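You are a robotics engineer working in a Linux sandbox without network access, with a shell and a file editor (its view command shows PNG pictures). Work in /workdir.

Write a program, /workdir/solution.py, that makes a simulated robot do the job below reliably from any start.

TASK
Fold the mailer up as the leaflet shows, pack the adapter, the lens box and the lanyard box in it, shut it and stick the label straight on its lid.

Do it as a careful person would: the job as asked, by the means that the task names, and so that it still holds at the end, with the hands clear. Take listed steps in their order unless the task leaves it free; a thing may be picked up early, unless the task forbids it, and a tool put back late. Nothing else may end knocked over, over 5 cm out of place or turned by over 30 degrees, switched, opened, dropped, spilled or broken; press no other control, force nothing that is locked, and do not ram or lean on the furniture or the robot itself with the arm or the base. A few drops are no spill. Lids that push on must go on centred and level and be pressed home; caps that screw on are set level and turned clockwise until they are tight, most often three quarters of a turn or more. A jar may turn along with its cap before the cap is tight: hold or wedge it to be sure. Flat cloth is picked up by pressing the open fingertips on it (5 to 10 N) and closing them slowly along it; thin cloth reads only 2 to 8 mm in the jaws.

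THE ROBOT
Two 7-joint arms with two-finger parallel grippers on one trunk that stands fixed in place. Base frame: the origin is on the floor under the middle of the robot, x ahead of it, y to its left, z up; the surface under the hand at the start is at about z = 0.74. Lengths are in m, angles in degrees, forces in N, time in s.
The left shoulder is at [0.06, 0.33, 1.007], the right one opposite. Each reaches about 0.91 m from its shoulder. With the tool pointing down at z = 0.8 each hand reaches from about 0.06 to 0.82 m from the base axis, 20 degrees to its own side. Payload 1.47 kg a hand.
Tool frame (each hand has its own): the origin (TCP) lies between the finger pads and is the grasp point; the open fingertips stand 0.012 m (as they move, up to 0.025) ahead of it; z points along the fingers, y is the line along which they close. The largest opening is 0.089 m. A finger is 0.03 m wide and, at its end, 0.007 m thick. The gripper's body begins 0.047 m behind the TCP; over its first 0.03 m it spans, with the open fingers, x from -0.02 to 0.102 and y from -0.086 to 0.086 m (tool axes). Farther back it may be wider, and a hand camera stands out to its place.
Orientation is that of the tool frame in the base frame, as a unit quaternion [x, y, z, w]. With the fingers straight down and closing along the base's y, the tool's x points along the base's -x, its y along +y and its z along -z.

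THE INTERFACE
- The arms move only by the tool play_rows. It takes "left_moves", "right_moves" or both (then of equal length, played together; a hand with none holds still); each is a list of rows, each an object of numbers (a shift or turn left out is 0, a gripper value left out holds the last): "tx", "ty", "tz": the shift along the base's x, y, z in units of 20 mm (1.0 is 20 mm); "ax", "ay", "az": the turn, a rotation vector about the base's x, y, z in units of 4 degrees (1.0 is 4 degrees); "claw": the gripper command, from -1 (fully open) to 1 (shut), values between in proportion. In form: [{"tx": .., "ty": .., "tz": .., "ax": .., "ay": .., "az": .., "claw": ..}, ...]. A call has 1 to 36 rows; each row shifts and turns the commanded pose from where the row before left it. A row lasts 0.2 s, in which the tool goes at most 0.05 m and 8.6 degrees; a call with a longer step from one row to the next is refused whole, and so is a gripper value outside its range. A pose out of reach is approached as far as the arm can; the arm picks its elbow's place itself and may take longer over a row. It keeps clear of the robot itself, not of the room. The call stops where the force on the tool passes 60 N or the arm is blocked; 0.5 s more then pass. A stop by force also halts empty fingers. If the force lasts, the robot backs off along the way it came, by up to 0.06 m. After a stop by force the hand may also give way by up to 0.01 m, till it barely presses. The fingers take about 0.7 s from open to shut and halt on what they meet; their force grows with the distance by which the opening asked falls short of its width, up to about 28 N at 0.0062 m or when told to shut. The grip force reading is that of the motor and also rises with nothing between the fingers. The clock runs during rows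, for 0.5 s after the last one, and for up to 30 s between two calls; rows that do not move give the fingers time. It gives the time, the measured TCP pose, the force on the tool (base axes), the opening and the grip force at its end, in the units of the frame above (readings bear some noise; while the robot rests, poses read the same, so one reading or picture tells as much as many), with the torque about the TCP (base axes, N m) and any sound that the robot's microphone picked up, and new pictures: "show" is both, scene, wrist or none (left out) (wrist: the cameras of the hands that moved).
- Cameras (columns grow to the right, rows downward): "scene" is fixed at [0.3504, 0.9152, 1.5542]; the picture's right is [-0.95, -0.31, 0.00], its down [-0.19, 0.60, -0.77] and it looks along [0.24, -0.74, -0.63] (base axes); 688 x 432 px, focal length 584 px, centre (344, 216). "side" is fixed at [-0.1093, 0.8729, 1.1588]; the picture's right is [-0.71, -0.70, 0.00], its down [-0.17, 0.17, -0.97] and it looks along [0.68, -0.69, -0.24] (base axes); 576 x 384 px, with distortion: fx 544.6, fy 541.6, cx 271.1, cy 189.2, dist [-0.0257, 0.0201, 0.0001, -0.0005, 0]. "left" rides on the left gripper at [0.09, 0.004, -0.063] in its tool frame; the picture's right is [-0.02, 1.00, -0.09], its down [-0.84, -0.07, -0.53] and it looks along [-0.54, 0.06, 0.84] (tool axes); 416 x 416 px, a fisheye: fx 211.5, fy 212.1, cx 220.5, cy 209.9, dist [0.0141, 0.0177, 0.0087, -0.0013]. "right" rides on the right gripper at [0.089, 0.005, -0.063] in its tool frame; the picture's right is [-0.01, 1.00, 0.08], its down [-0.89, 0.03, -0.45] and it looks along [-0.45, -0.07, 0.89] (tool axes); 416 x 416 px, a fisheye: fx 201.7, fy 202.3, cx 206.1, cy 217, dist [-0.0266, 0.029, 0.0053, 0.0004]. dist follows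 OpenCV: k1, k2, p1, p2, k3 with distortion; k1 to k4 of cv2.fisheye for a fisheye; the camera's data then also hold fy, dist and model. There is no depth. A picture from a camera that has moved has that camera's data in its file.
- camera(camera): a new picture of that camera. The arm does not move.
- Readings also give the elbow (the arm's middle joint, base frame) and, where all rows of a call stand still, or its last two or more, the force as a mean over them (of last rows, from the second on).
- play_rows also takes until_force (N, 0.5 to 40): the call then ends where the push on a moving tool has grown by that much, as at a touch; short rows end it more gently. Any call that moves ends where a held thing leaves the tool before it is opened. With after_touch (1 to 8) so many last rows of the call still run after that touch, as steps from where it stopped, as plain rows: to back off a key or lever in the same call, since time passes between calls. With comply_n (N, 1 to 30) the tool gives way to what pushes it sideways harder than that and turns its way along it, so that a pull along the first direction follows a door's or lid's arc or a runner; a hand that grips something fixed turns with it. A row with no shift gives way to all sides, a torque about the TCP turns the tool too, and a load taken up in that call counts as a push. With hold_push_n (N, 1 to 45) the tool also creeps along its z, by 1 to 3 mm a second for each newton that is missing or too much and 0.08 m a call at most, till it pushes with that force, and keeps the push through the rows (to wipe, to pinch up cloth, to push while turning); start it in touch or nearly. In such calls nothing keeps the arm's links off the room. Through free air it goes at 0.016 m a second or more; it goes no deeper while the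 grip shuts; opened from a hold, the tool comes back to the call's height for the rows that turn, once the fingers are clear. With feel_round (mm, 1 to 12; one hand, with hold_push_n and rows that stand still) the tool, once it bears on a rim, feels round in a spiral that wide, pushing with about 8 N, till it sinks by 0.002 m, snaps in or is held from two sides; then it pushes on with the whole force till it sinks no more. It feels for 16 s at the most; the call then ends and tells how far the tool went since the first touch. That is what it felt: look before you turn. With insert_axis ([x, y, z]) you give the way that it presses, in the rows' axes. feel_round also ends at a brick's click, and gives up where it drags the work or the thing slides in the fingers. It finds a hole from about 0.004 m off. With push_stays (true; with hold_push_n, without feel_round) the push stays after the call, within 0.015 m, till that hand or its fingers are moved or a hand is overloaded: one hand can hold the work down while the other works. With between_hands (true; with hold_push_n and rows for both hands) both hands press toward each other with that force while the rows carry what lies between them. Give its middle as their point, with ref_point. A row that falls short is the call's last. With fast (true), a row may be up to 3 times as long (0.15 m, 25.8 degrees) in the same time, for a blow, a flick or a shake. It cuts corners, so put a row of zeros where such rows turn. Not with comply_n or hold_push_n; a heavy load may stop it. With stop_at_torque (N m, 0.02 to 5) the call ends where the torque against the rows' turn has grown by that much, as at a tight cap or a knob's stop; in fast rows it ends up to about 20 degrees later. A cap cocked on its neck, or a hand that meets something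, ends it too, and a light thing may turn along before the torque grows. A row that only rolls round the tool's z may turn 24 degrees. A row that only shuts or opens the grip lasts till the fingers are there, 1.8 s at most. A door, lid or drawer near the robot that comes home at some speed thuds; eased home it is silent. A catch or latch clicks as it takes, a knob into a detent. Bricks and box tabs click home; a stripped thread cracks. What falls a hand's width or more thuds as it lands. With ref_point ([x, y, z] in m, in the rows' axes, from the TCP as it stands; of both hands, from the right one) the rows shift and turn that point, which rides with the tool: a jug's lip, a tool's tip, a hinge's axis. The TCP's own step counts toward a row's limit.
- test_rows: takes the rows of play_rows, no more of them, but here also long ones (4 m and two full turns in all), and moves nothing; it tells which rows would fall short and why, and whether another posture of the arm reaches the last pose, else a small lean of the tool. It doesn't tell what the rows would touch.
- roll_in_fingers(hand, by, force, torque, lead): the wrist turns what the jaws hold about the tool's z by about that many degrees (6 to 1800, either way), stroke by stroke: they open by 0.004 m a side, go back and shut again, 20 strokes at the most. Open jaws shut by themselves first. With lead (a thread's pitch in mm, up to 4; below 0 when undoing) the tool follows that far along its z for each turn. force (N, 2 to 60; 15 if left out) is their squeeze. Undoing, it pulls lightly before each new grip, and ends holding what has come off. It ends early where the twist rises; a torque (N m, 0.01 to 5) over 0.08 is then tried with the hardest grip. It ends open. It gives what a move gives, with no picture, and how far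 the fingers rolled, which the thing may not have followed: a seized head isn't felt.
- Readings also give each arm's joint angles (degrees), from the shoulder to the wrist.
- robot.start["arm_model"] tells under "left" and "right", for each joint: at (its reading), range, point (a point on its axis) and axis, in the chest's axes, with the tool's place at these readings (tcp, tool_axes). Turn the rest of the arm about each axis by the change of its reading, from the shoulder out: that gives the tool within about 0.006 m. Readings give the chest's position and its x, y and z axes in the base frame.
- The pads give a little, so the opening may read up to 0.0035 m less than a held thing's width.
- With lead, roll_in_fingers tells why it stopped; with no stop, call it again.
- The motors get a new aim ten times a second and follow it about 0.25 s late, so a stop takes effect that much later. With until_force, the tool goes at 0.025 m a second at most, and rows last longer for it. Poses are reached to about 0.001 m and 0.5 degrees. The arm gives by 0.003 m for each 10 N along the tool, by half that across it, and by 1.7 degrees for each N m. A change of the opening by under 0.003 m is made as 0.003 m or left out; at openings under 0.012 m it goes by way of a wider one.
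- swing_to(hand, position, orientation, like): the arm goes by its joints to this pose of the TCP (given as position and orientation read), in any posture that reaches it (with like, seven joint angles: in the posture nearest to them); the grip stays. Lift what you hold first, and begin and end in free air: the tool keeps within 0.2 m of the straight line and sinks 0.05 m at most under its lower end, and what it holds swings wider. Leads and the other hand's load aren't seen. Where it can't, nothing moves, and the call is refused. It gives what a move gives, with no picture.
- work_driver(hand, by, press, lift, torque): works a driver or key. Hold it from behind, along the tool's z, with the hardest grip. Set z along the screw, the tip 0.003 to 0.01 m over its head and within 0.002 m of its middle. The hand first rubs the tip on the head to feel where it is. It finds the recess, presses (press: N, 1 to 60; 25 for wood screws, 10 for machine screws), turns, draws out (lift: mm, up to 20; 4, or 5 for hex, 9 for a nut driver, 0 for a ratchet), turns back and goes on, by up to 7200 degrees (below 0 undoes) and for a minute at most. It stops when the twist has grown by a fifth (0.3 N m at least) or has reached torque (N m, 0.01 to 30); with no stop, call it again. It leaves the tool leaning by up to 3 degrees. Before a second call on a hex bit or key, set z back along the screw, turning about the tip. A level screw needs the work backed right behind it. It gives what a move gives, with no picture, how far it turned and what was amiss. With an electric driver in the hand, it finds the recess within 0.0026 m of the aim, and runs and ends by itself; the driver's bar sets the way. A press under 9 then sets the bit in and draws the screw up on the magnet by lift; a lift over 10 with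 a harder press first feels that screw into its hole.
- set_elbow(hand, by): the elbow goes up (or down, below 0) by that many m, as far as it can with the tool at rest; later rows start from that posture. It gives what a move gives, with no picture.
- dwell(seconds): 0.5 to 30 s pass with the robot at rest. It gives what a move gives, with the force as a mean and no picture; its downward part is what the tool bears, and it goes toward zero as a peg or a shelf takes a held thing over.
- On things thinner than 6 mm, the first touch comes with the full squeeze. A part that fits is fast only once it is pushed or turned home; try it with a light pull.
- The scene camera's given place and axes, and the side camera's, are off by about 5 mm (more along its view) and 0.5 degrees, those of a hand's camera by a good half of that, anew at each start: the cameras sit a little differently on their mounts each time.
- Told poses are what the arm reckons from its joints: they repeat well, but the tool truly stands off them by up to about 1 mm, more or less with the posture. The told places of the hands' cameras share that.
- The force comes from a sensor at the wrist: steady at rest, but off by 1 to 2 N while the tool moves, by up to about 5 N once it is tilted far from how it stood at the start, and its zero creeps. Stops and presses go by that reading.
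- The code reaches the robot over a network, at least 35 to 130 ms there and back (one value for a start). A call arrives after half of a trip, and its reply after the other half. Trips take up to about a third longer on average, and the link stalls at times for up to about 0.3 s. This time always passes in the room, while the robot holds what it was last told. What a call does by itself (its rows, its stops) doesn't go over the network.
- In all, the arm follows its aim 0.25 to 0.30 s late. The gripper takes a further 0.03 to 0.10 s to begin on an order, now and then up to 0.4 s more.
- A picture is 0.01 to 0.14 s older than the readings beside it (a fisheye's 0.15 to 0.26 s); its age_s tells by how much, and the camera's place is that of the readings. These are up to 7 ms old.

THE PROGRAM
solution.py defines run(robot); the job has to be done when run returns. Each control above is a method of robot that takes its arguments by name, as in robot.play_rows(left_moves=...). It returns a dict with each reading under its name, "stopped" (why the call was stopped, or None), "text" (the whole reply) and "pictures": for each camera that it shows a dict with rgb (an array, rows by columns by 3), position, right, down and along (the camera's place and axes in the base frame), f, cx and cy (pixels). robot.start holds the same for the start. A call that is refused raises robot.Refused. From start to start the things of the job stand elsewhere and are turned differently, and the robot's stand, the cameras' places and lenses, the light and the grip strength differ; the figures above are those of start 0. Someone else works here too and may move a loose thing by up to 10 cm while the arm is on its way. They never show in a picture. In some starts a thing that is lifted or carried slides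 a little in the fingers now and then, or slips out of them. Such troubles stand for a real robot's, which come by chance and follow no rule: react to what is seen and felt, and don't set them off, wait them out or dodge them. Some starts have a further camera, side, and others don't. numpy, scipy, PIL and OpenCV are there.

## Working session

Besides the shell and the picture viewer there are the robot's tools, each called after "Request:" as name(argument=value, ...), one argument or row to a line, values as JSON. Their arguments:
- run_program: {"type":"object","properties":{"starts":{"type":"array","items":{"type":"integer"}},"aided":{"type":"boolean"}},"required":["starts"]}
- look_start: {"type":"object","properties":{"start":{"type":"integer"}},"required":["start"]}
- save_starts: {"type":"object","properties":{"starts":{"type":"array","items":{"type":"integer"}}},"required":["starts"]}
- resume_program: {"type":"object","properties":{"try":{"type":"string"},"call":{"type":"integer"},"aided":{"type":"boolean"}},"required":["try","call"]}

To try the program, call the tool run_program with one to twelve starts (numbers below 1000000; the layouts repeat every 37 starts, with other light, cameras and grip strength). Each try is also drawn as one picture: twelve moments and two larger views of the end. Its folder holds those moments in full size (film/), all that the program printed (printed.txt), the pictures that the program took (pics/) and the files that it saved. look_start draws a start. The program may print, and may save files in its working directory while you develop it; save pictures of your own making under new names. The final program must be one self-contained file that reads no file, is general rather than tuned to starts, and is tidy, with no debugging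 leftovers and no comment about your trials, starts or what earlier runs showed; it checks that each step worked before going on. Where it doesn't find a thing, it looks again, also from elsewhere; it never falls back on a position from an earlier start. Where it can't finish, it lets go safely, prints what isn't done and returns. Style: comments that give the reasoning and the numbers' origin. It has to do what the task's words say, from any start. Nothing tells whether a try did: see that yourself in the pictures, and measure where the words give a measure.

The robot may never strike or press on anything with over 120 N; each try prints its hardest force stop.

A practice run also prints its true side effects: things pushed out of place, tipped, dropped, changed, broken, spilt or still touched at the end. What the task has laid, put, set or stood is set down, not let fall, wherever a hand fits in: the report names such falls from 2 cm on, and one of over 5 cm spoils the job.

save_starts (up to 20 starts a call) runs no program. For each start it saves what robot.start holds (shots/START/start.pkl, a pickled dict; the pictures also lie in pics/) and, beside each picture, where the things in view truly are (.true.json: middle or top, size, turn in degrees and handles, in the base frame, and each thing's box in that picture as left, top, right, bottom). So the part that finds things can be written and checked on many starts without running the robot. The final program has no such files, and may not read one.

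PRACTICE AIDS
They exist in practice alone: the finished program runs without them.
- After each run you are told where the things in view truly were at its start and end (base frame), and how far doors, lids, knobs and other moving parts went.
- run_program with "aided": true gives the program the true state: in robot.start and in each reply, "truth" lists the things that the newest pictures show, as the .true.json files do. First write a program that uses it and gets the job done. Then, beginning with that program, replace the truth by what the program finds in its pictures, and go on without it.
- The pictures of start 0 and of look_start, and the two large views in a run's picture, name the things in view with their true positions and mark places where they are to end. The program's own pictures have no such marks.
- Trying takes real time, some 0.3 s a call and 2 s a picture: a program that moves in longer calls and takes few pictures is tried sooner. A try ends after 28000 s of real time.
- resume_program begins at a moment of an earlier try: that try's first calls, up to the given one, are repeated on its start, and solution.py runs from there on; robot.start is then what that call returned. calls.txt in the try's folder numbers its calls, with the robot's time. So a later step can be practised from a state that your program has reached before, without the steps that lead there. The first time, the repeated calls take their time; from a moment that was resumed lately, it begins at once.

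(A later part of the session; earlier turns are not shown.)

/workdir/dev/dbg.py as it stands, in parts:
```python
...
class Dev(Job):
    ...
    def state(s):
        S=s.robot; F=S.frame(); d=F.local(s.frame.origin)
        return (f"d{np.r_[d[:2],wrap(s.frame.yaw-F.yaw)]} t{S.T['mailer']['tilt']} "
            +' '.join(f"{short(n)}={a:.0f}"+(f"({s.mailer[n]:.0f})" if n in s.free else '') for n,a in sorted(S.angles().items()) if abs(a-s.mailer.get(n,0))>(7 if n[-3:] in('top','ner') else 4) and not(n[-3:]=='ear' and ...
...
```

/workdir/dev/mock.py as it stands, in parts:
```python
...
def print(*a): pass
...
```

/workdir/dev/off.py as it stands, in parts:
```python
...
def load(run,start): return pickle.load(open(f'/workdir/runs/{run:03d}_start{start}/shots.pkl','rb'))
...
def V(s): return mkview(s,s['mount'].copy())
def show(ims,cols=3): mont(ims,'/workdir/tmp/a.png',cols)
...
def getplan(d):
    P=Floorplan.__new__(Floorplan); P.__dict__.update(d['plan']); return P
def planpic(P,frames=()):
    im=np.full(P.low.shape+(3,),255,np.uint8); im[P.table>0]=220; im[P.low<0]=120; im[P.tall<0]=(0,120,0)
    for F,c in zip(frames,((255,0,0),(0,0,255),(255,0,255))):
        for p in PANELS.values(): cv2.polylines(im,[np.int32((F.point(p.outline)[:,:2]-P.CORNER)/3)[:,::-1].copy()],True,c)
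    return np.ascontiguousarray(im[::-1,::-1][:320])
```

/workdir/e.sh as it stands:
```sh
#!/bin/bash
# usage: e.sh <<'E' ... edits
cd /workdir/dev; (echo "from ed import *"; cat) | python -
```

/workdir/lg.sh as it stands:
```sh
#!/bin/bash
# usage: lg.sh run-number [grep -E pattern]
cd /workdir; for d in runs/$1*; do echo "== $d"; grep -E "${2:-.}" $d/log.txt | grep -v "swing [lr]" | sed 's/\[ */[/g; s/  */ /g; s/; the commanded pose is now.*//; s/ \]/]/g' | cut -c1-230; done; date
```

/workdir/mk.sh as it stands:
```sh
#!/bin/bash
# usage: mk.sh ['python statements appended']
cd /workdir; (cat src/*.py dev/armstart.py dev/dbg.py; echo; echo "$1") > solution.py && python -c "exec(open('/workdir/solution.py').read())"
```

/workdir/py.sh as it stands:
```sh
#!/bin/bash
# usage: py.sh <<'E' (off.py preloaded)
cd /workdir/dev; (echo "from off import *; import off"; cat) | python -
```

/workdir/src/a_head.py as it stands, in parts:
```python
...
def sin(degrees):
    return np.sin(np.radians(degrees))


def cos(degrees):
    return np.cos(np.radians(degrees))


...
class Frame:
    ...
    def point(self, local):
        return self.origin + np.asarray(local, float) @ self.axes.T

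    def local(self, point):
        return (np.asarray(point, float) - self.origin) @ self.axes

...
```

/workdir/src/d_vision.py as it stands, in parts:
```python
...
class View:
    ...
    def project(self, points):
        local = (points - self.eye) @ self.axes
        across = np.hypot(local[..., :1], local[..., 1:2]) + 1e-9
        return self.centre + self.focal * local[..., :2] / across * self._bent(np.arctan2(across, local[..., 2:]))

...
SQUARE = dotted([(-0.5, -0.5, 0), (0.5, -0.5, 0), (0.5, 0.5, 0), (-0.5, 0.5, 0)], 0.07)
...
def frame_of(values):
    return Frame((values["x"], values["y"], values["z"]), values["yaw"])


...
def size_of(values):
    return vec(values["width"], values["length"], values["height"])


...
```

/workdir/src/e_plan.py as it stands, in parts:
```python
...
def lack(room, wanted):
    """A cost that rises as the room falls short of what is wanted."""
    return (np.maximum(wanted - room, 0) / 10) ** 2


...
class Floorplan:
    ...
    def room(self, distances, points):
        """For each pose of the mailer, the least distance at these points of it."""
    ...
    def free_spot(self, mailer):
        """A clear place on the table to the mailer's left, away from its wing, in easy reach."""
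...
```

```bash
cd /workdir && ./py.sh <<'E'
S=[s for s in load(86,22) if s['stage'] in (7,8) and s['hand']=='left']
print([(s['n'],s['stage']) for s in S])
d=state(86,22,7); P=getplan(d); F=frame_of(d['mailer'])
print(d['tray'], F.local(frame_of(d['tray']).point(SQUARE*size_of(d['tray']))))
sp=P.free_spot(F); print(sp,F.local(sp), frame_of(d['tray']).local(sp))
im=planpic(P,[F]); 
show([S[2]['picture']['rgb'],S[-1]['picture']['rgb'],cv2.resize(im[:, 40:460],(416,316))],3)
E
```

```text
[(351, 7), (355, 7), (369, 7), (373, 7), (396, 8), (401, 8), (416, 8), (420, 8)]
{'x': 780.336859527306, 'y': 118.09943042452488, 'z': 732.924964630242, 'yaw': 91.39696389676027, 'width': 117.25504555671272, 'length': 288.72769048188997, 'height': 10} [[-181.2  369.4    0. ]
 [-189.   369.     0. ]
 [-196.8  368.5    0. ]
 [-204.6  368.1    0. ]
 [-212.4  367.6    0. ]
 [-220.2  367.2    0. ]
 [-228.   366.8    0. ]
 [-235.8  366.3    0. ]
 [-243.6  365.9    0. ]
 [-251.4  365.5    0. ]
 [-259.2  365.     0. ]
 [-267.   364.6    0. ]
 [-274.8  364.2    0. ]
 [-282.6  363.7    0. ]
 [-290.4  363.3    0. ]
 [-298.2  362.9    0. ]
 [-297.2  343.6    0. ]
 [-296.1  324.4    0. ]
 [-295.   305.2    0. ]
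 [-293.9  286.     0. ]
 [-292.9  266.8    0. ]
 [-291.8  247.5    0. ]
 [-290.7  228.3    0. ]
 [-289.7  209.1    0. ]
 [-288.6  189.9    0. ]
 [-287.5  170.7    0. ]
 [-286.4  151.5    0. ]
 [-285.4  132.2    0. ]
 [-284.3  113.     0. ]
 [-283.2   93.8    0. ]
 [-282.1   74.6    0. ]
 [-274.3   75.     0. ]
 [-266.5   75.4    0. ]
 [-258.7   75.9    0. ]
 [-250.9   76.3    0. ]
 [-243.1   76.8    0. ]
 [-235.3   77.2    0. ]
 [-227.5   77.6    0. ]
 [-219.7   78.1    0. ]
 [-211.9   78.5    0. ]
 [-204.1   78.9    0. ]
 [-196.3   79.4    0. ]
 [-188.5   79.8    0. ]
 [-180.7   80.2    0. ]
 [-172.9   80.7    0. ]
 [-165.1   81.1    0. ]
 [-166.1  100.3    0. ]
 [-167.2  119.5    0. ]
 [-168.3  138.8    0. ]
 [-169.4  158.     0. ]
 [-170.4  177.2    0. ]
 [-171.5  196.4    0. ]
 [-172.6  215.6    0. ]
 [-173.7  234.9    0. ]
 [-174.7  254.1    0. ]
 [-175.8  273.3    0. ]
 [-176.9  292.5    0. ]
 [-177.9  311.7    0. ]
 [-179.   331.     0. ]
 [-180.1  350.2    0. ]]
[615.  135.  732.9] [-243.4   56.2    0. ] [ 20.9 164.9   0. ]
```

View /workdir/tmp/a.png

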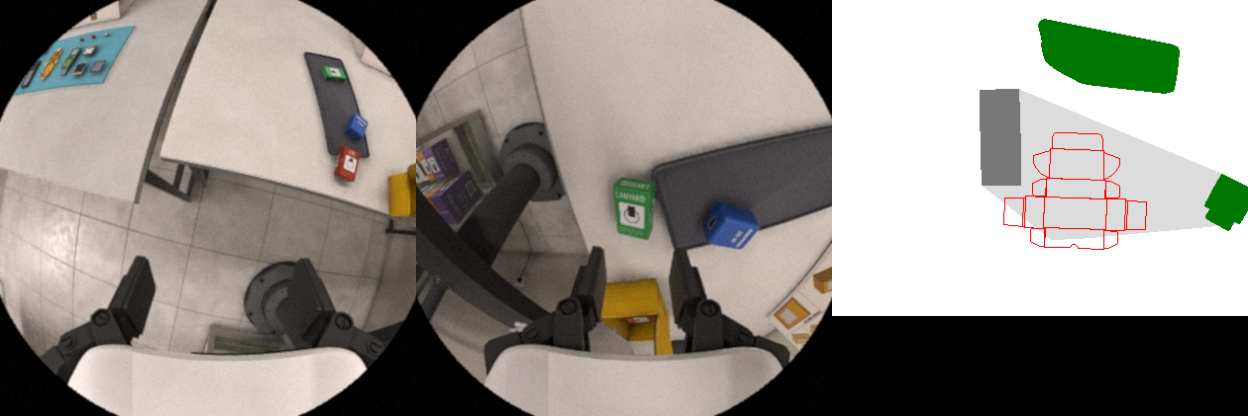

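```bash
cd /workdir && ./e.sh <<'E'
sub('e','''        cost = (lack(self.room(self.low, spot), 50) + lack(self.room(self.tall, spot), 120) + lack(-u, 190)
''','''        cost = (20 * lack(self.room(self.low, spot), 48) + lack(self.room(self.tall, spot), 120) + lack(-u, 190)
''')
E
ls -d runs/*/state7.pkl | tr '\n' ' '
./py.sh <<'E'
ims=[]
for run,st in ((86,22),(85,14),(80,14),(84,14)):
    try: d=state(run,st,7)
    except Exception as e: continue
    P=getplan(d); F=frame_of(d['mailer'])
    sp=P.free_spot(F); print(run,st,sp,F.local(sp), frame_of(d['tray']).local(sp))
    s=[s for s in load(run,st) if s['stage'] in (7,8) and s['hand']=='left'][0]
    v=V(s); im=s['picture']['rgb'].copy()
    for p in v.project(sp+np.array([(38*cos(a),38*sin(a),0) for a in range(0,360,20)])): cv2.circle(im,tuple(np.int32(p)),1,(255,0,255),-1)
    ims.append(im)
show(ims[:2],2)
E
```

```text
runs/066_start0/state7.pkl runs/066_start3/state7.pkl runs/075_start3/state7.pkl runs/077_start3/state7.pkl runs/078_start0/state7.pkl runs/078_start25/state7.pkl runs/078_start3/state7.pkl runs/078_start8/state7.pkl runs/080_start11/state7.pkl runs/080_start14/state7.pkl runs/080_start15/state7.pkl runs/080_start17/state7.pkl runs/080_start22/state7.pkl runs/080_start24/state7.pkl runs/080_start25/state7.pkl runs/080_start31/state7.pkl runs/080_start35/state7.pkl runs/080_start7/state7.pkl runs/086_start22/state7.pkl runs/088_start22/state7.pkl 86 22 [585.  120.  732.9] [-227.4   26.7    0. ] [  6.7 195.2   0. ]
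80 14 [585.   90.  740.1] [-211.7  -34.5    0. ] [ 115.3 -106.1    0. ]
```

View /workdir/tmp/a.png

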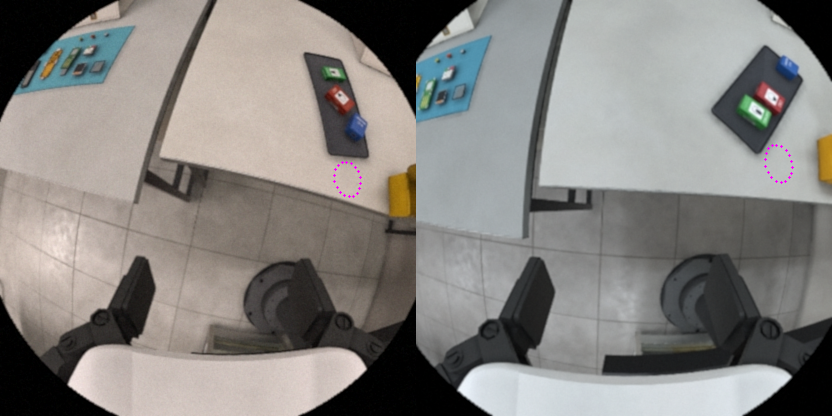

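```bash
cd /workdir; ./mk.sh; cat ls.sh
```

```text
#!/bin/bash
# usage: ls.sh RUN [extra pattern]: only troubles, each under its stage
cd /workdir; ./lg.sh $1 | awk -v P="TROUBLE|FAILED|STOP|DONE|Error|hang|stuck|reach|REFUSED|thud|UTC${2:+|$2}" '/^==/{print;h="";next} /^##/{h=$0;next} $0~P{if(h)print h; h=""; print substr($0,1,170)}' | uniq
```

Request:
run_program(
  starts=[38,39,41,42,43,46,47,49,50,53,7,14],
  aided=true,
)

```text
start 38: the program ran to its end; ended at 1023 s after 570 calls; force stops 0; side effects: none; picture: runs/089_start38/film.png
truly, at the start (base frame, m): mailer middle [0.59, 0.007, 0.739], turned -81.0 degrees; adapter middle [0.588, 0.291, 0.754], turned -144.0 degrees; mailer inside top [0.594, 0.007, 0.74], turned -81.0 degrees; lens box middle [0.515, 0.351, 0.753], turned 38.0 degrees; lanyard box middle [0.673, 0.26, 0.75], turned 44.0 degrees; label middle [0.653, -0.31, 0.813], turned -67.0 degrees; mailer right front ear middle [0.534, -0.113, 0.739], turned to -0.0 degrees (shut 90.0, open 0.0); mailer front wall middle [0.516, -0.005, 0.739], turned to 0.0 degrees (shut 90.0, open 0.0); mailer right outer wall middle [0.609, -0.115, 0.739], turned to -0.0 degrees (shut 90.0, open 0.0); mailer right wall top middle [0.614, -0.147, 0.739], turned to -0.0 degrees (shut 90.0, open 0.0); mailer right inner wall middle [0.618, -0.178, 0.739], turned to -0.0 degrees (shut 90.0, open 0.0); mailer left front ear middle [0.501, 0.104, 0.739], turned to -0.0 degrees (shut 90.0, open 0.0); mailer right back ear middle [0.68, -0.091, 0.739], turned to 0.0 degrees (shut 90.0, open 0.0); mailer back wall middle [0.665, 0.018, 0.739], turned to -0.0 degrees (shut 90.0, open 0.0); label feeder middle [0.702, -0.289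, 0.775], turned -67.0 degrees; mailer left outer wall middle [0.572, 0.128, 0.739], turned to -0.0 degrees (shut 90.0, open 0.0)
truly, at the end (base frame, m): mailer middle [0.537, 0.036, 0.739], turned -83.0 degrees; adapter middle [0.543, 0.039, 0.753], turned 98.0 degrees; mailer inside top [0.541, 0.036, 0.74], turned -83.0 degrees; lens box middle [0.55, -0.021, 0.752], turned -82.0 degrees; lanyard box middle [0.536, 0.09, 0.749], turned -83.0 degrees; label middle [0.655, -0.314, 0.812], turned -66.0 degrees; label feeder middle [0.703, -0.292, 0.775], turned -66.0 degrees; mailer lid middle [0.541, 0.036, 0.811], turned to 71.1 degrees (shut 90.0, open 0.0); mailer tuck flap middle [0.497, 0.03, 0.8], turned to 102.8 degrees (shut 90.0, open 0.0); mailer right wall top middle [0.549, -0.054, 0.796], turned to 94.6 degrees (shut 90.0, open 0.0); mailer left wall top middle [0.526, 0.125, 0.797], turned to 90.5 degrees (shut 90.0, open 0.0); mailer right lid wing middle [0.545, -0.045, 0.791], turned to 93.3 degrees (shut 90.0, open 0.0); mailer left lid wing middle [0.525, 0.115, 0.791], turned to 94.2 degrees (shut 90.0, open 0.0); mailer back wall middle [0.584, 0.042, 0.768], turned to 90.1 degrees (shut 90.0, open 0.0); mailer front wall middle [0.491, 0.03, 0.767], turned to 89.4 degrees (shut 90.0, open 0.0); mailer right inner wall middle [0.549, -0.05, 0.768], turned to 84.7 degrees (shut 90.0, open 0.0)
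truly, parts that move: mailer right front ear turns from 90 (shut) to 0 (open) degrees: -0 at the start, -40.8 to 149.3 on the way, 89.4 at the end; mailer front wall turns from 90 (shut) to 0 (open) degrees: 0 at the start, 0 to 150.1 on the way, 89.4 at the end; mailer right outer wall turns from 90 (shut) to 0 (open) degrees: -0 at the start, -3 to 90.4 on the way, 89.5 at the end; mailer right wall top turns from 90 (shut) to 0 (open) degrees: -0 at the start, -0.3 to 99.1 on the way, 94.6 at the end; mailer right inner wall turns from 90 (shut) to 0 (open) degrees: -0 at the start, -1.1 to 110.9 on the way, 84.7 at the end; mailer left front ear turns from 90 (shut) to 0 (open) degrees: -0 at the start, -40.8 to 172 on the way, 89.4 at the end; mailer right back ear turns from 90 (shut) to 0 (open) degrees: 0 at the start, -65.2 to 158.3 on the way, 89.4 at the end; mailer back wall turns from 90 (shut) to 0 (open) degrees: -0 at the start, -0 to 158.7 on the way, 90.1 at the end

start 39: the program ran to its end; ended at 935 s after 473 calls; force stops 0; side effects: none; picture: runs/089_start39/film.png
truly, at the start (base frame, m): mailer middle [0.526, -0.071, 0.748], turned -128.0 degrees; adapter middle [0.55, 0.285, 0.764], turned -17.0 degrees; mailer inside top [0.529, -0.074, 0.749], turned -128.0 degrees; lens box middle [0.616, 0.309, 0.761], turned 13.0 degrees; lanyard box middle [0.735, 0.339, 0.759], turned -112.0 degrees; label middle [0.542, -0.425, 0.822], turned -84.0 degrees; mailer right outer wall middle [0.449, -0.167, 0.748], turned to -0.0 degrees (shut 90.0, open 0.0); mailer right wall top middle [0.429, -0.193, 0.748], turned to -0.0 degrees (shut 90.0, open 0.0); mailer right front ear middle [0.399, -0.112, 0.748],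 turned to -0.0 degrees (shut 90.0, open 0.0); mailer right inner wall middle [0.41, -0.217, 0.748], turned to -0.0 degrees (shut 90.0, open 0.0); mailer right back ear middle [0.515, -0.204, 0.748], turned to 0.0 degrees (shut 90.0, open 0.0); mailer front wall middle [0.467, -0.025, 0.748], turned to 0.0 degrees (shut 90.0, open 0.0); mailer back wall middle [0.585, -0.118, 0.748], turned to -0.0 degrees (shut 90.0, open 0.0); picking tray middle [0.641, 0.311, 0.752], turned -78.0 degrees; mailer right lid wing middle [0.579, -0.245, 0.748], turned to 0.0 degrees (shut 90.0, open 0.0); mailer left front ear middle [0.536, 0.061, 0.748], turned to -0.0 degrees (shut 90.0, open 0.0)
truly, at the end (base frame, m): mailer middle [0.514, -0.014, 0.748], turned -91.0 degrees; adapter middle [0.524, -0.012, 0.763], turned 90.0 degrees; mailer inside top [0.518, -0.014, 0.749], turned -91.0 degrees; lens box middle [0.518, -0.064, 0.76], turned -93.0 degrees; lanyard box middle [0.52, 0.038, 0.758], turned -90.0 degrees; label middle [0.513, -0.03, 0.805], turned -92.0 degrees; mailer left wall top middle [0.515, 0.077, 0.806], turned to 94.1 degrees (shut 90.0, open 0.0); mailer left back ear middle [0.541, 0.076, 0.775], turned to 89.4 degrees (shut 90.0, open 0.0); mailer left lid wing middle [0.517, 0.067, 0.783], turned to 93.0 degrees (shut 90.0, open 0.0); mailer left inner wall middle [0.515, 0.073, 0.777], turned to 85.1 degrees (shut 90.0, open 0.0); mailer left outer wall middle [0.515, 0.08, 0.777], turned to 89.5 degrees (shut 90.0, open 0.0); mailer lid middle [0.514, -0.014, 0.804], turned to 91.5 degrees (shut 90.0, open 0.0); mailer back wall middle [0.559, -0.014, 0.777], turned to 91.3 degrees (shut 90.0, open 0.0); mailer left front ear middle [0.489,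 0.077, 0.776], turned to 89.4 degrees (shut 90.0, open 0.0); mailer tuck flap middle [0.47, -0.013, 0.776], turned to 88.1 degrees (shut 90.0, open 0.0); mailer front wall middle [0.467, -0.013, 0.777], turned to 89.1 degrees (shut 90.0, open 0.0)
truly, parts that move: mailer right outer wall turns from 90 (shut) to 0 (open) degrees: -0 at the start, -4.3 to 90.4 on the way, 89.5 at the end; mailer right wall top turns from 90 (shut) to 0 (open) degrees: -0 at the start, -0.6 to 99 on the way, 94.7 at the end; mailer right front ear turns from 90 (shut) to 0 (open) degrees: -0 at the start, -38.6 to 149.1 on the way, 89.4 at the end; mailer right inner wall turns from 90 (shut) to 0 (open) degrees: -0 at the start, -0.8 to 110.2 on the way, 84.5 at the end; mailer right back ear turns from 90 (shut) to 0 (open) degrees: 0 at the start, -24.5 to 161.6 on the way, 89.4 at the end; mailer front wall turns from 90 (shut) to 0 (open) degrees: 0 at the start, 0 to 149.6 on the way, 89.1 at the end; mailer back wall turns from 90 (shut) to 0 (open) degrees: -0 at the start, -0.1 to 148 on the way, 91.3 at the end; mailer right lid wing turns from 90 (shut) to 0 (open) degrees: 0 at the start, -5.8 to 163.4 on the way, 92.8 at the end

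start 41: the program ran to its end; ended at 979 s after 519 calls; force stops 0; side effects: none; picture: runs/089_start41/film.png
truly, at the start (base frame, m): mailer middle [0.542, 0.008, 0.736], turned -57.0 degrees; adapter middle [0.518, 0.325, 0.753], turned 77.0 degrees; mailer inside top [0.545, 0.01, 0.738], turned -57.0 degrees; lens box middle [0.453, 0.344, 0.75], turned 7.0 degrees; lanyard box middle [0.601, 0.266, 0.748], turned -97.0 degrees; label middle [0.506, -0.403, 0.81], turned -69.0 degrees; mailer front wall middle [0.479, -0.034, 0.736], turned to 0.0 degrees (shut 90.0, open 0.0); mailer right front ear middle [0.541, -0.125, 0.736], turned to -0.0 degrees (shut 90.0, open 0.0); picking tray middle [0.531, 0.316, 0.74], turned -110.0 degrees; mailer left inner wall middle [0.439, 0.163, 0.736], turned to -0.0 degrees (shut 90.0, open 0.0); mailer right outer wall middle [0.609, -0.094, 0.736], turned to -0.0 degrees (shut 90.0, open 0.0); mailer left wall top middle [0.456, 0.137, 0.736], turned to -0.0 degrees (shut 90.0, open 0.0); mailer left front ear middle [0.419, 0.059, 0.736], turned to -0.0 degrees (shut 90.0, open 0.0); mailer right wall top middle [0.627, -0.121, 0.736], turned to -0.0 degrees (shut 90.0, open 0.0); mailer left back ear middle [0.543, 0.14, 0.736], turned to 0.0 degrees (shut 90.0, open 0.0); mailer left outer wall middle [0.474, 0.11, 0.736], turned to -0.0 degrees (shut 90.0, open 0.0)
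truly, at the end (base frame, m): mailer middle [0.511, -0.003, 0.736], turned -87.0 degrees; adapter middle [0.518, -0.001, 0.752], turned -86.0 degrees; mailer inside top [0.515, -0.003, 0.738], turned -87.0 degrees; lens box middle [0.521, -0.053, 0.749], turned -86.0 degrees; lanyard box middle [0.514, 0.049, 0.747], turned 94.0 degrees; label middle [0.512, -0.017, 0.794], turned -87.0 degrees; mailer left wall top middle [0.506, 0.087, 0.794], turned to 93.6 degrees (shut 90.0, open 0.0); mailer left back ear middle [0.532, 0.088, 0.763], turned to 89.4 degrees (shut 90.0, open 0.0); mailer left lid wing middle [0.508, 0.078, 0.771], turned to 93.1 degrees (shut 90.0, open 0.0); mailer left inner wall middle [0.506, 0.083, 0.766], turned to 85.7 degrees (shut 90.0, open 0.0); mailer left outer wall middle [0.506, 0.09, 0.765], turned to 89.5 degrees (shut 90.0, open 0.0); mailer lid middle [0.511, -0.003, 0.792], turned to 91.5 degrees (shut 90.0, open 0.0); mailer back wall middle [0.557, 0.0, 0.765], turned to 91.3 degrees (shut 90.0, open 0.0); mailer left front ear middle [0.479, 0.085, 0.764], turned to 89.4 degrees (shut 90.0, open 0.0); mailer tuck flap middle [0.467, -0.005, 0.764], turned to 88.0 degrees (shut 90.0, open 0.0); mailer front wall middle [0.464, -0.006, 0.765], turned to 89.1 degrees (shut 90.0, open 0.0)
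truly, parts that move: mailer front wall turns from 90 (shut) to 0 (open) degrees: 0 at the start, 0 to 151 on the way, 89.1 at the end; mailer right front ear turns from 90 (shut) to 0 (open) degrees: -0 at the start, -44.4 to 156.7 on the way, 89.4 at the end; mailer left inner wall turns from 90 (shut) to 0 (open) degrees: -0 at the start, -0 to 110.8 on the way, 85.7 at the end; mailer right outer wall turns from 90 (shut) to 0 (open) degrees: -0 at the start, -3.4 to 90.4 on the way, 89.5 at the end; mailer left wall top turns from 90 (shut) to 0 (open) degrees: -0 at the start, -0 to 97.1 on the way, 93.6 at the end; mailer left front ear turns from 90 (shut) to 0 (open) degrees: -0 at the start, -44.4 to 148.2 on the way, 89.4 at the end; mailer right wall top turns from 90 (shut) to 0 (open) degrees: -0 at the start, -0.5 to 99.3 on the way, 94.1 at the end; mailer left back ear turns from 90 (shut) to 0 (open) degrees: 0 at the start, -23.5 to 152.8 on the way, 89.4 at the end

start 42: the program ran to its end; ended at 984 s after 532 calls; force stops 0; side effects: wo label is still touched; picture: runs/089_start42/film.png
truly, at the start (base frame, m): mailer middle [0.529, 0.039, 0.733], turned -74.0 degrees; adapter middle [0.61, 0.472, 0.75], turned 124.0 degrees; mailer inside top [0.533, 0.04, 0.734], turned -74.0 degrees; lens box middle [0.58, 0.397, 0.746], turned 5.0 degrees; lanyard box middle [0.527, 0.328, 0.745], turned 60.0 degrees; label middle [0.576, -0.276, 0.807], turned -71.0 degrees; mailer right front ear middle [0.487, -0.087, 0.733], turned to -0.0 degrees (shut 90.0, open 0.0); mailer front wall middle [0.456, 0.019, 0.733], turned to 0.0 degrees (shut 90.0, open 0.0); mailer right outer wall middle [0.561, -0.079, 0.733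], turned to -0.0 degrees (shut 90.0, open 0.0); mailer right wall top middle [0.57, -0.111, 0.733], turned to -0.0 degrees (shut 90.0, open 0.0); mailer right inner wall middle [0.579, -0.141, 0.733], turned to -0.0 degrees (shut 90.0, open 0.0); mailer right back ear middle [0.629, -0.047, 0.733], turned to 0.0 degrees (shut 90.0, open 0.0); mailer back wall middle [0.602, 0.059, 0.733], turned to -0.0 degrees (shut 90.0, open 0.0); mailer left front ear middle [0.428, 0.125, 0.733], turned to -0.0 degrees (shut 90.0, open 0.0); label feeder middle [0.626, -0.259, 0.769], turned -71.0 degrees; mailer left outer wall middle [0.496, 0.157, 0.733], turned to -0.0 degrees (shut 90.0, open 0.0)
truly, at the end (base frame, m): mailer middle [0.474, 0.082, 0.733], turned -91.0 degrees; adapter middle [0.478, 0.085, 0.748], turned -91.0 degrees; mailer inside top [0.478, 0.082, 0.734], turned -91.0 degrees; lens box middle [0.477, 0.032, 0.745], turned 90.0 degrees; lanyard box middle [0.477, 0.133, 0.743], turned -91.0 degrees; label middle [0.465, -0.355, 0.93], turned 180.0 degrees; mailer left wall top middle [0.475, 0.172, 0.791], turned to 94.4 degrees (shut 90.0, open 0.0); mailer left back ear middle [0.501, 0.172, 0.76], turned to 89.4 degrees (shut 90.0, open 0.0); mailer left lid wing middle [0.477, 0.163, 0.768], turned to 92.6 degrees (shut 90.0, open 0.0); mailer left outer wall middle [0.475, 0.175, 0.762], turned to 89.5 degrees (shut 90.0, open 0.0); mailer left inner wall middle [0.475, 0.168, 0.762], turned to 84.9 degrees (shut 90.0, open 0.0); mailer left front ear middle [0.448, 0.172, 0.761], turned to 89.4 degrees (shut 90.0, open 0.0); mailer lid middle [0.474, 0.082, 0.789], turned to 91.5 degrees (shut 90.0, open 0.0); mailer back wall middle [0.52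, 0.081, 0.762], turned to 91.3 degrees (shut 90.0, open 0.0); mailer tuck flap middle [0.43, 0.082, 0.761], turned to 88.0 degrees (shut 90.0, open 0.0); mailer front wall middle [0.427, 0.082, 0.762], turned to 89.2 degrees (shut 90.0, open 0.0)
truly, parts that move: mailer right front ear turns from 90 (shut) to 0 (open) degrees: -0 at the start, -45.2 to 150.9 on the way, 89.4 at the end; mailer front wall turns from 90 (shut) to 0 (open) degrees: 0 at the start, 0 to 151.3 on the way, 89.2 at the end; mailer right outer wall turns from 90 (shut) to 0 (open) degrees: -0 at the start, -2.4 to 90.4 on the way, 89.5 at the end; mailer right wall top turns from 90 (shut) to 0 (open) degrees: -0 at the start, -1.6 to 99.1 on the way, 94 at the end; mailer right inner wall turns from 90 (shut) to 0 (open) degrees: -0 at the start, -2.8 to 104.3 on the way, 85.2 at the end; mailer right back ear turns from 90 (shut) to 0 (open) degrees: 0 at the start, -27.8 to 151.3 on the way, 89.4 at the end; mailer back wall turns from 90 (shut) to 0 (open) degrees: -0 at the start, -0 to 148.4 on the way, 91.3 at the end; mailer left front ear turns from 90 (shut) to 0 (open) degrees: -0 at the start, -45.2 to 149.3 on the way, 89.4 at the end

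start 43: the program ran to its end; ended at 56 s after 26 calls; force stops 0; side effects: none; picture: runs/089_start43/film.png
truly, at the start (base frame, m): mailer middle [0.548, 0.008, 0.738], turned -80.0 degrees; adapter middle [0.555, 0.493, 0.753], turned 38.0 degrees; mailer inside top [0.552, 0.009, 0.739], turned -80.0 degrees; lens box middle [0.531, 0.412, 0.752], turned -34.0 degrees; lanyard box middle [0.456, 0.343, 0.749], turned -52.0 degrees; label middle [0.668, -0.244, 0.812], turned -97.0 degrees; mailer left inner wall middle [0.514, 0.192, 0.738], turned to -0.0 degrees (shut 90.0, open 0.0); picking tray middle [0.513, 0.427, 0.741], turned 149.0 degrees; mailer left wall top middle [0.52, 0.161, 0.738], turned to -0.0 degrees (shut 90.0, open 0.0); mailer front wall middle [0.474, -0.005, 0.738], turned to 0.0 degrees (shut 90.0, open 0.0); mailer left outer wall middle [0.526, 0.129, 0.738], turned to -0.0 degrees (shut 90.0, open 0.0); mailer left front ear middle [0.455, 0.103, 0.738], turned to -0.0 degrees (shut 90.0, open 0.0); mailer right front ear middle [0.495, -0.113, 0.738], turned to -0.0 degrees (shut 90.0, open 0.0); mailer left back ear middle [0.601, 0.13, 0.738], turned to 0.0 degrees (shut 90.0, open 0.0); mailer right outer wall middle [0.57, -0.112, 0.738], turned to -0.0 degrees (shut 90.0, open 0.0); mailer right wall top middle [0.576, -0.144, 0.738], turned to -0.0 degrees (shut 90.0, open 0.0)
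truly, at the end (base frame, m): mailer middle [0.548, 0.008, 0.738], turned -80.0 degrees; adapter middle [0.555, 0.493, 0.753], turned 38.0 degrees; mailer inside top [0.552, 0.009, 0.739], turned -80.0 degrees; lens box middle [0.531, 0.412, 0.752], turned -34.0 degrees; lanyard box middle [0.456, 0.343, 0.749], turned -52.0 degrees; label middle [0.668, -0.244, 0.812], turned -97.0 degrees; mailer right wall top middle [0.576, -0.144, 0.738], turned to -0.0 degrees (shut 90.0, open 0.0); mailer right inner wall middle [0.581, -0.175, 0.738], turned to -0.0 degrees (shut 90.0, open 0.0); mailer left wall top middle [0.52, 0.161, 0.738], turned to -0.0 degrees (shut 90.0, open 0.0); mailer left outer wall middle [0.526, 0.129, 0.738], turned to -0.0 degrees (shut 90.0, open 0.0); mailer right outer wall middle [0.57, -0.112, 0.738], turned to -0.0 degrees (shut 90.0, open 0.0); mailer left inner wall middle [0.514, 0.192, 0.738], turned to -0.0 degrees (shut 90.0, open 0.0); mailer left back ear middle [0.601, 0.13, 0.738], turned to 0.0 degrees (shut 90.0, open 0.0); mailer right front ear middle [0.495, -0.113, 0.738], turned to -0.0 degrees (shut 90.0, open 0.0); mailer right back ear middle [0.64, -0.087, 0.738], turned to 0.0 degrees (shut 90.0, open 0.0); mailer left front ear middle [0.455, 0.103, 0.738], turned to -0.0 degrees (shut 90.0, open 0.0)
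truly, parts that move: mailer left inner wall turns from 90 (shut) to 0 (open) degrees: -0 at the start, -0 to -0 on the way, -0 at the end; mailer left wall top turns from 90 (shut) to 0 (open) degrees: -0 at the start, -0 to -0 on the way, -0 at the end; mailer front wall turns from 90 (shut) to 0 (open) degrees: 0 at the start, 0 to 0 on the way, 0 at the end; mailer left outer wall turns from 90 (shut) to 0 (open) degrees: -0 at the start, -0 to -0 on the way, -0 at the end; mailer left front ear turns from 90 (shut) to 0 (open) degrees: -0 at the start, -0 to -0 on the way, -0 at the end; mailer right front ear turns from 90 (shut) to 0 (open) degrees: -0 at the start, -0 to -0 on the way, -0 at the end; mailer left back ear turns from 90 (shut) to 0 (open) degrees: 0 at the start, 0 to 0 on the way, 0 at the end; mailer right outer wall turns from 90 (shut) to 0 (open) degrees: -0 at the start, -0 to -0 on the way, -0 at the end

start 46: the program did not end by itself; ended at 26297 s after 30811 calls; force stops 0; side effects: none; picture: runs/089_start46/film.png
truly, at the start (base frame, m): mailer middle [0.531, -0.11, 0.746], turned -114.0 degrees; adapter middle [0.626, 0.218, 0.762], turned -56.0 degrees; mailer inside top [0.535, -0.112, 0.748], turned -114.0 degrees; lens box middle [0.729, 0.369, 0.76], turned -23.0 degrees; lanyard box middle [0.666, 0.29, 0.758], turned 58.0 degrees; label middle [0.475, -0.405, 0.82], turned -100.0 degrees; mailer right outer wall middle [0.482, -0.222, 0.746], turned to -0.0 degrees (shut 90.0, open 0.0); mailer right front ear middle [0.419, -0.181, 0.746], turned to -0.0 degrees (shut 90.0, open 0.0); mailer right wall top middle [0.469, -0.252, 0.746], turned to -0.0 degrees (shut 90.0, open 0.0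); mailer right inner wall middle [0.456, -0.281, 0.746], turned to -0.0 degrees (shut 90.0, open 0.0); mailer right back ear middle [0.555, -0.241, 0.746], turned to 0.0 degrees (shut 90.0, open 0.0); mailer left front ear middle [0.508, 0.02, 0.746], turned to -0.0 degrees (shut 90.0, open 0.0); mailer front wall middle [0.462, -0.08, 0.746], turned to 0.0 degrees (shut 90.0, open 0.0); mailer back wall middle [0.6, -0.141, 0.746], turned to -0.0 degrees (shut 90.0, open 0.0); mailer left inner wall middle [0.606, 0.06, 0.746], turned to -0.0 degrees (shut 90.0, open 0.0); mailer left wall top middle [0.594, 0.032, 0.746], turned to -0.0 degrees (shut 90.0, open 0.0)
truly, at the end (base frame, m): mailer middle [0.556, -0.052, 0.746], turned -91.0 degrees; adapter middle [0.563, -0.051, 0.761], turned 89.0 degrees; mailer inside top [0.56, -0.052, 0.748], turned -91.0 degrees; lens box middle [0.561, -0.108, 0.759], turned 90.0 degrees; lanyard box middle [0.561, -0.002, 0.757], turned -91.0 degrees; label middle [0.476, -0.4, 0.82], turned -101.0 degrees; mailer lid middle [0.557, -0.052, 0.802], turned to 91.5 degrees (shut 90.0, open 0.0); mailer right wall top middle [0.555, -0.143, 0.804], turned to 94.4 degrees (shut 90.0, open 0.0); mailer back wall middle [0.602, -0.053, 0.776], turned to 91.3 degrees (shut 90.0, open 0.0); mailer tuck flap middle [0.512, -0.052, 0.775], turned to 88.0 degrees (shut 90.0, open 0.0); mailer left wall top middle [0.558, 0.038, 0.804], turned to 94.0 degrees (shut 90.0, open 0.0); mailer front wall middle [0.509, -0.052, 0.775], turned to 89.1 degrees (shut 90.0, open 0.0); mailer right lid wing middle [0.557, -0.133, 0.781], turned to 93.8 degrees (shut 90.0, open 0.0); mailer left lid wing middle [0.559, 0.028, 0.781], turned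 to 93.3 degrees (shut 90.0, open 0.0); mailer right inner wall middle [0.555, -0.139, 0.776], turned to 84.9 degrees (shut 90.0, open 0.0); mailer left inner wall middle [0.558, 0.034, 0.776], turned to 85.2 degrees (shut 90.0, open 0.0)
truly, parts that move: mailer right outer wall turns from 90 (shut) to 0 (open) degrees: -0 at the start, -0.9 to 90.4 on the way, 89.5 at the end; mailer right front ear turns from 90 (shut) to 0 (open) degrees: -0 at the start, -39.6 to 154 on the way, 89.4 at the end; mailer right wall top turns from 90 (shut) to 0 (open) degrees: -0 at the start, -0.4 to 99.2 on the way, 94.4 at the end; mailer right inner wall turns from 90 (shut) to 0 (open) degrees: -0 at the start, -1.2 to 110 on the way, 84.9 at the end; mailer right back ear turns from 90 (shut) to 0 (open) degrees: 0 at the start, -66.2 to 157.9 on the way, 89.4 at the end; mailer left front ear turns from 90 (shut) to 0 (open) degrees: -0 at the start, -39.6 to 149.6 on the way, 89.4 at the end; mailer front wall turns from 90 (shut) to 0 (open) degrees: 0 at the start, 0 to 149.8 on the way, 89.1 at the end; mailer back wall turns from 90 (shut) to 0 (open) degrees: -0 at the start, -0 to 158.9 on the way, 91.3 at the end

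start 47: the program ran to its end; ended at 618 s after 350 calls; force stops 0; side effects: none; picture: runs/089_start47/film.png
truly, at the start (base frame, m): mailer middle [0.555, -0.043, 0.74], turned -120.0 degrees; adapter middle [0.597, 0.344, 0.755], turned -172.0 degrees; mailer inside top [0.559, -0.045, 0.741], turned -120.0 degrees; lens box middle [0.658, 0.279, 0.754], turned 154.0 degrees; lanyard box middle [0.724, 0.185, 0.752], turned -130.0 degrees; label middle [0.499, -0.389, 0.814], turned -123.0 degrees; mailer right inner wall middle [0.463, -0.205, 0.74], turned to -0.0 degrees (shut 90.0, open 0.0); mailer right wall top middle [0.478, -0.178, 0.74], turned to -0.0 degrees (shut 90.0, open 0.0); mailer left front ear middle [0.546, 0.089, 0.74], turned to -0.0 degrees (shut 90.0, open 0.0); mailer right outer wall middle [0.494, -0.149, 0.74], turned to -0.0 degrees (shut 90.0, open 0.0); mailer right front ear middle [0.436, -0.102, 0.74], turned to -0.0 degrees (shut 90.0, open 0.0); mailer right back ear middle [0.565, -0.175, 0.74], turned to 0.0 degrees (shut 90.0, open 0.0); mailer front wall middle [0.49, -0.006, 0.74], turned to 0.0 degrees (shut 90.0, open 0.0); mailer left wall top middle [0.632, 0.091, 0.74], turned to -0.0 degrees (shut 90.0, open 0.0); mailer left outer wall middle [0.616, 0.063, 0.74], turned to -0.0 degrees (shut 90.0, open 0.0); mailer left inner wall middle [0.648, 0.119, 0.74], turned to -0.0 degrees (shut 90.0, open 0.0)
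truly, at the end (base frame, m): mailer middle [0.523, -0.032, 0.74], turned -97.0 degrees; adapter middle [0.597, 0.344, 0.755], turned -172.0 degrees; mailer inside top [0.527, -0.032, 0.741], turned -97.0 degrees; lens box middle [0.522, -0.067, 0.752], turned -97.0 degrees; lanyard box middle [0.724, 0.185, 0.752], turned -130.0 degrees; label middle [0.499, -0.389, 0.814], turned -123.0 degrees; mailer left lid wing middle [0.581, 0.065, 0.842], turned to 1.2 degrees (shut 90.0, open 0.0); mailer right lid wing middle [0.557, -0.14, 0.842], turned to -2.9 degrees (shut 90.0, open 0.0); label feeder middle [0.544, -0.418, 0.776], turned -123.0 degrees; mailer tuck flap middle [0.569, -0.037, 0.913], turned to -0.2 degrees (shut 90.0, open 0.0); mailer right wall top middle [0.512, -0.121, 0.797], turned to 95.0 degrees (shut 90.0, open 0.0); mailer left wall top middle [0.534, 0.058, 0.797], turned to 94.7 degrees (shut 90.0, open 0.0); mailer right outer wall middle [0.511, -0.125, 0.769], turned to 89.5 degrees (shut 90.0, open 0.0); mailer right back ear middle [0.538, -0.124, 0.767], turned to 89.4 degrees (shut 90.0, open 0.0); mailer right inner wall middle [0.512, -0.117, 0.769], turned to 84.3 degrees (shut 90.0, open 0.0); mailer right front ear middle [0.485, -0.118, 0.767], turned to 89.4 degrees (shut 90.0, open 0.0)
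truly, parts that move: mailer right inner wall turns from 90 (shut) to 0 (open) degrees: -0 at the start, -0.9 to 106.2 on the way, 84.3 at the end; mailer right wall top turns from 90 (shut) to 0 (open) degrees: -0 at the start, -0.5 to 98.9 on the way, 95 at the end; mailer left front ear turns from 90 (shut) to 0 (open) degrees: -0 at the start, -28.7 to 150.2 on the way, 89.4 at the end; mailer right outer wall turns from 90 (shut) to 0 (open) degrees: -0 at the start, -3.2 to 90.4 on the way, 89.5 at the end; mailer right front ear turns from 90 (shut) to 0 (open) degrees: -0 at the start, -28.7 to 148.7 on the way, 89.4 at the end; mailer right back ear turns from 90 (shut) to 0 (open) degrees: 0 at the start, -14.8 to 159.3 on the way, 89.4 at the end; mailer front wall turns from 90 (shut) to 0 (open) degrees: 0 at the start, 0 to 147.2 on the way, 89.3 at the end; mailer left wall top turns from 90 (shut) to 0 (open) degrees: -0 at the start, -0 to 94.9 on the way, 94.7 at the end

start 49: the program ran to its end; ended at 1147 s after 600 calls; force stops 1, the hardest at 65 N; side effects: none; picture: runs/089_start49/film.png
truly, at the start (base frame, m): mailer middle [0.568, 0.057, 0.735], turned -114.0 degrees; adapter middle [0.602, 0.342, 0.752], turned -79.0 degrees; mailer inside top [0.572, 0.056, 0.736], turned -114.0 degrees; lens box middle [0.564, 0.399, 0.748], turned 104.0 degrees; lanyard box middle [0.504, 0.48, 0.746], turned 166.0 degrees; label middle [0.598, -0.309, 0.809], turned -68.0 degrees; picking tray middle [0.565, 0.41, 0.738], turned 25.0 degrees; mailer right front ear middle [0.456, -0.013, 0.735], turned to -0.0 degrees (shut 90.0, open 0.0); mailer left front ear middle [0.546, 0.188, 0.735], turned to -0.0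 degrees (shut 90.0, open 0.0); mailer right wall top middle [0.505, -0.084, 0.735], turned to -0.0 degrees (shut 90.0, open 0.0); mailer right outer wall middle [0.518, -0.055, 0.735], turned to -0.0 degrees (shut 90.0, open 0.0); mailer right inner wall middle [0.492, -0.113, 0.735], turned to -0.0 degrees (shut 90.0, open 0.0); mailer front wall middle [0.5, 0.088, 0.735], turned to 0.0 degrees (shut 90.0, open 0.0); mailer left inner wall middle [0.644, 0.227, 0.735], turned to -0.0 degrees (shut 90.0, open 0.0); mailer left wall top middle [0.632, 0.199, 0.735], turned to -0.0 degrees (shut 90.0, open 0.0); mailer left outer wall middle [0.618, 0.169, 0.735], turned to -0.0 degrees (shut 90.0, open 0.0)
truly, at the end (base frame, m): mailer middle [0.502, 0.07, 0.735], turned -90.0 degrees; adapter middle [0.504, 0.071, 0.751], turned 90.0 degrees; mailer inside top [0.506, 0.07, 0.736], turned -90.0 degrees; lens box middle [0.498, 0.019, 0.747], turned -92.0 degrees; lanyard box middle [0.506, 0.12, 0.745], turned -91.0 degrees; label middle [0.501, 0.053, 0.793], turned -91.0 degrees; mailer left wall top middle [0.502, 0.16, 0.793], turned to 94.2 degrees (shut 90.0, open 0.0); mailer left back ear middle [0.528, 0.16, 0.762], turned to 89.4 degrees (shut 90.0, open 0.0); mailer left lid wing middle [0.503, 0.151, 0.77], turned to 92.6 degrees (shut 90.0, open 0.0); mailer left inner wall middle [0.502, 0.156, 0.764], turned to 85.1 degrees (shut 90.0, open 0.0); mailer left outer wall middle [0.502, 0.163, 0.764], turned to 89.5 degrees (shut 90.0, open 0.0); mailer lid middle [0.502, 0.07, 0.791], turned to 91.5 degrees (shut 90.0, open 0.0); mailer back wall middle [0.548, 0.069, 0.764], turned to 91.3 degrees (shut 90.0, open 0.0); mailer left front ear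 middle [0.475, 0.16, 0.763], turned to 89.4 degrees (shut 90.0, open 0.0); mailer tuck flap middle [0.458, 0.07, 0.763], turned to 88.0 degrees (shut 90.0, open 0.0); mailer front wall middle [0.455, 0.07, 0.764], turned to 89.1 degrees (shut 90.0, open 0.0)
truly, parts that move: mailer right front ear turns from 90 (shut) to 0 (open) degrees: -0 at the start, -39 to 152.1 on the way, 89.4 at the end; mailer left front ear turns from 90 (shut) to 0 (open) degrees: -0 at the start, -39 to 148.7 on the way, 89.4 at the end; mailer right wall top turns from 90 (shut) to 0 (open) degrees: -0 at the start, -0.6 to 99.2 on the way, 94.6 at the end; mailer right outer wall turns from 90 (shut) to 0 (open) degrees: -0 at the start, -0 to 90.4 on the way, 89.5 at the end; mailer right inner wall turns from 90 (shut) to 0 (open) degrees: -0 at the start, -0.8 to 106.4 on the way, 84.7 at the end; mailer front wall turns from 90 (shut) to 0 (open) degrees: 0 at the start, 0 to 149.7 on the way, 89.1 at the end; mailer left inner wall turns from 90 (shut) to 0 (open) degrees: -0 at the start, -2.5 to 109.1 on the way, 85.1 at the end; mailer left wall top turns from 90 (shut) to 0 (open) degrees: -0 at the start, -1.3 to 95.3 on the way, 94.2 at the end

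start 50: the program ran to its end; ended at 923 s after 480 calls; force stops 0; side effects: none; picture: runs/089_start50/film.png
truly, at the start (base frame, m): mailer middle [0.535, -0.005, 0.738], turned -139.0 degrees; adapter middle [0.478, 0.363, 0.754], turned -83.0 degrees; mailer inside top [0.537, -0.008, 0.74], turned -139.0 degrees; lens box middle [0.575, 0.387, 0.752], turned 168.0 degrees; lanyard box middle [0.64, 0.428, 0.75], turned 61.0 degrees; label middle [0.544, -0.302, 0.812], turned -108.0 degrees; picking tray middle [0.574, 0.402, 0.742], turned -68.0 degrees; mailer left front ear middle [0.57, 0.123, 0.738], turned to -0.0 degrees (shut 90.0, open 0.0); mailer right outer wall middle [0.442, -0.084, 0.738], turned to -0.0 degrees (shut 90.0, open 0.0); mailer right back ear middle [0.499, -0.132, 0.738], turned to 0.0 degrees (shut 90.0, open 0.0); mailer right wall top middle [0.417, -0.106, 0.738], turned to -0.0 degrees (shut 90.0, open 0.0); mailer back wall middle [0.584, -0.062, 0.738], turned to -0.0 degrees (shut 90.0, open 0.0); mailer right front ear middle [0.403, -0.02, 0.738], turned to -0.0 degrees (shut 90.0, open 0.0); mailer front wall middle [0.486, 0.052, 0.738], turned to 0.0 degrees (shut 90.0, open 0.0); mailer right inner wall middle [0.393, -0.126, 0.738], turned to -0.0 degrees (shut 90.0, open 0.0); mailer right lid wing middle [0.554, -0.185, 0.738], turned to 0.0 degrees (shut 90.0, open 0.0)
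truly, at the end (base frame, m): mailer middle [0.508, 0.047, 0.738], turned -91.0 degrees; adapter middle [0.515, 0.045, 0.753], turned 89.0 degrees; mailer inside top [0.512, 0.047, 0.74], turned -91.0 degrees; lens box middle [0.515, -0.013, 0.751], turned -91.0 degrees; lanyard box middle [0.513, 0.096, 0.749], turned -92.0 degrees; label middle [0.544, -0.302, 0.812], turned -108.0 degrees; mailer lid middle [0.513, 0.047, 0.81], turned to 73.3 degrees (shut 90.0, open 0.0); mailer tuck flap middle [0.467, 0.048, 0.798], turned to 101.0 degrees (shut 90.0, open 0.0); mailer right wall top middle [0.505, -0.043, 0.796], turned to 94.3 degrees (shut 90.0, open 0.0); mailer left wall top middle [0.51, 0.137, 0.796], turned to 93.9 degrees (shut 90.0, open 0.0); mailer right lid wing middle [0.505, -0.034, 0.79], turned to 93.2 degrees (shut 90.0, open 0.0); mailer left lid wing middle [0.509, 0.128, 0.79], turned to 92.8 degrees (shut 90.0, open 0.0); label feeder middle [0.595, -0.318, 0.774], turned -108.0 degrees; mailer front wall middle [0.461, 0.048, 0.767], turned to 89.6 degrees (shut 90.0, open 0.0); mailer back wall middle [0.555, 0.046, 0.767], turned to 88.8 degrees (shut 90.0, open 0.0); mailer right inner wall middle [0.506, -0.039, 0.768], turned to 85.0 degrees (shut 90.0, open 0.0)
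truly, parts that move: mailer left front ear turns from 90 (shut) to 0 (open) degrees: -0 at the start, -47.3 to 149.9 on the way, 89.4 at the end; mailer right outer wall turns from 90 (shut) to 0 (open) degrees: -0 at the start, -0 to 90.4 on the way, 89.5 at the end; mailer right back ear turns from 90 (shut) to 0 (open) degrees: 0 at the start, -51.9 to 156.8 on the way, 89.4 at the end; mailer right wall top turns from 90 (shut) to 0 (open) degrees: -0 at the start, -0.6 to 99.3 on the way, 94.3 at the end; mailer back wall turns from 90 (shut) to 0 (open) degrees: -0 at the start, -0 to 154.4 on the way, 88.8 at the end; mailer right front ear turns from 90 (shut) to 0 (open) degrees: -0 at the start, -47.3 to 150.2 on the way, 89.4 at the end; mailer front wall turns from 90 (shut) to 0 (open) degrees: 0 at the start, 0 to 151.8 on the way, 89.6 at the end; mailer right inner wall turns from 90 (shut) to 0 (open) degrees: -0 at the start, -0.8 to 109.4 on the way, 85 at the end

start 53: the program ran to its end; ended at 964 s after 494 calls; force stops 0; side effects: none; picture: runs/089_start53/film.png
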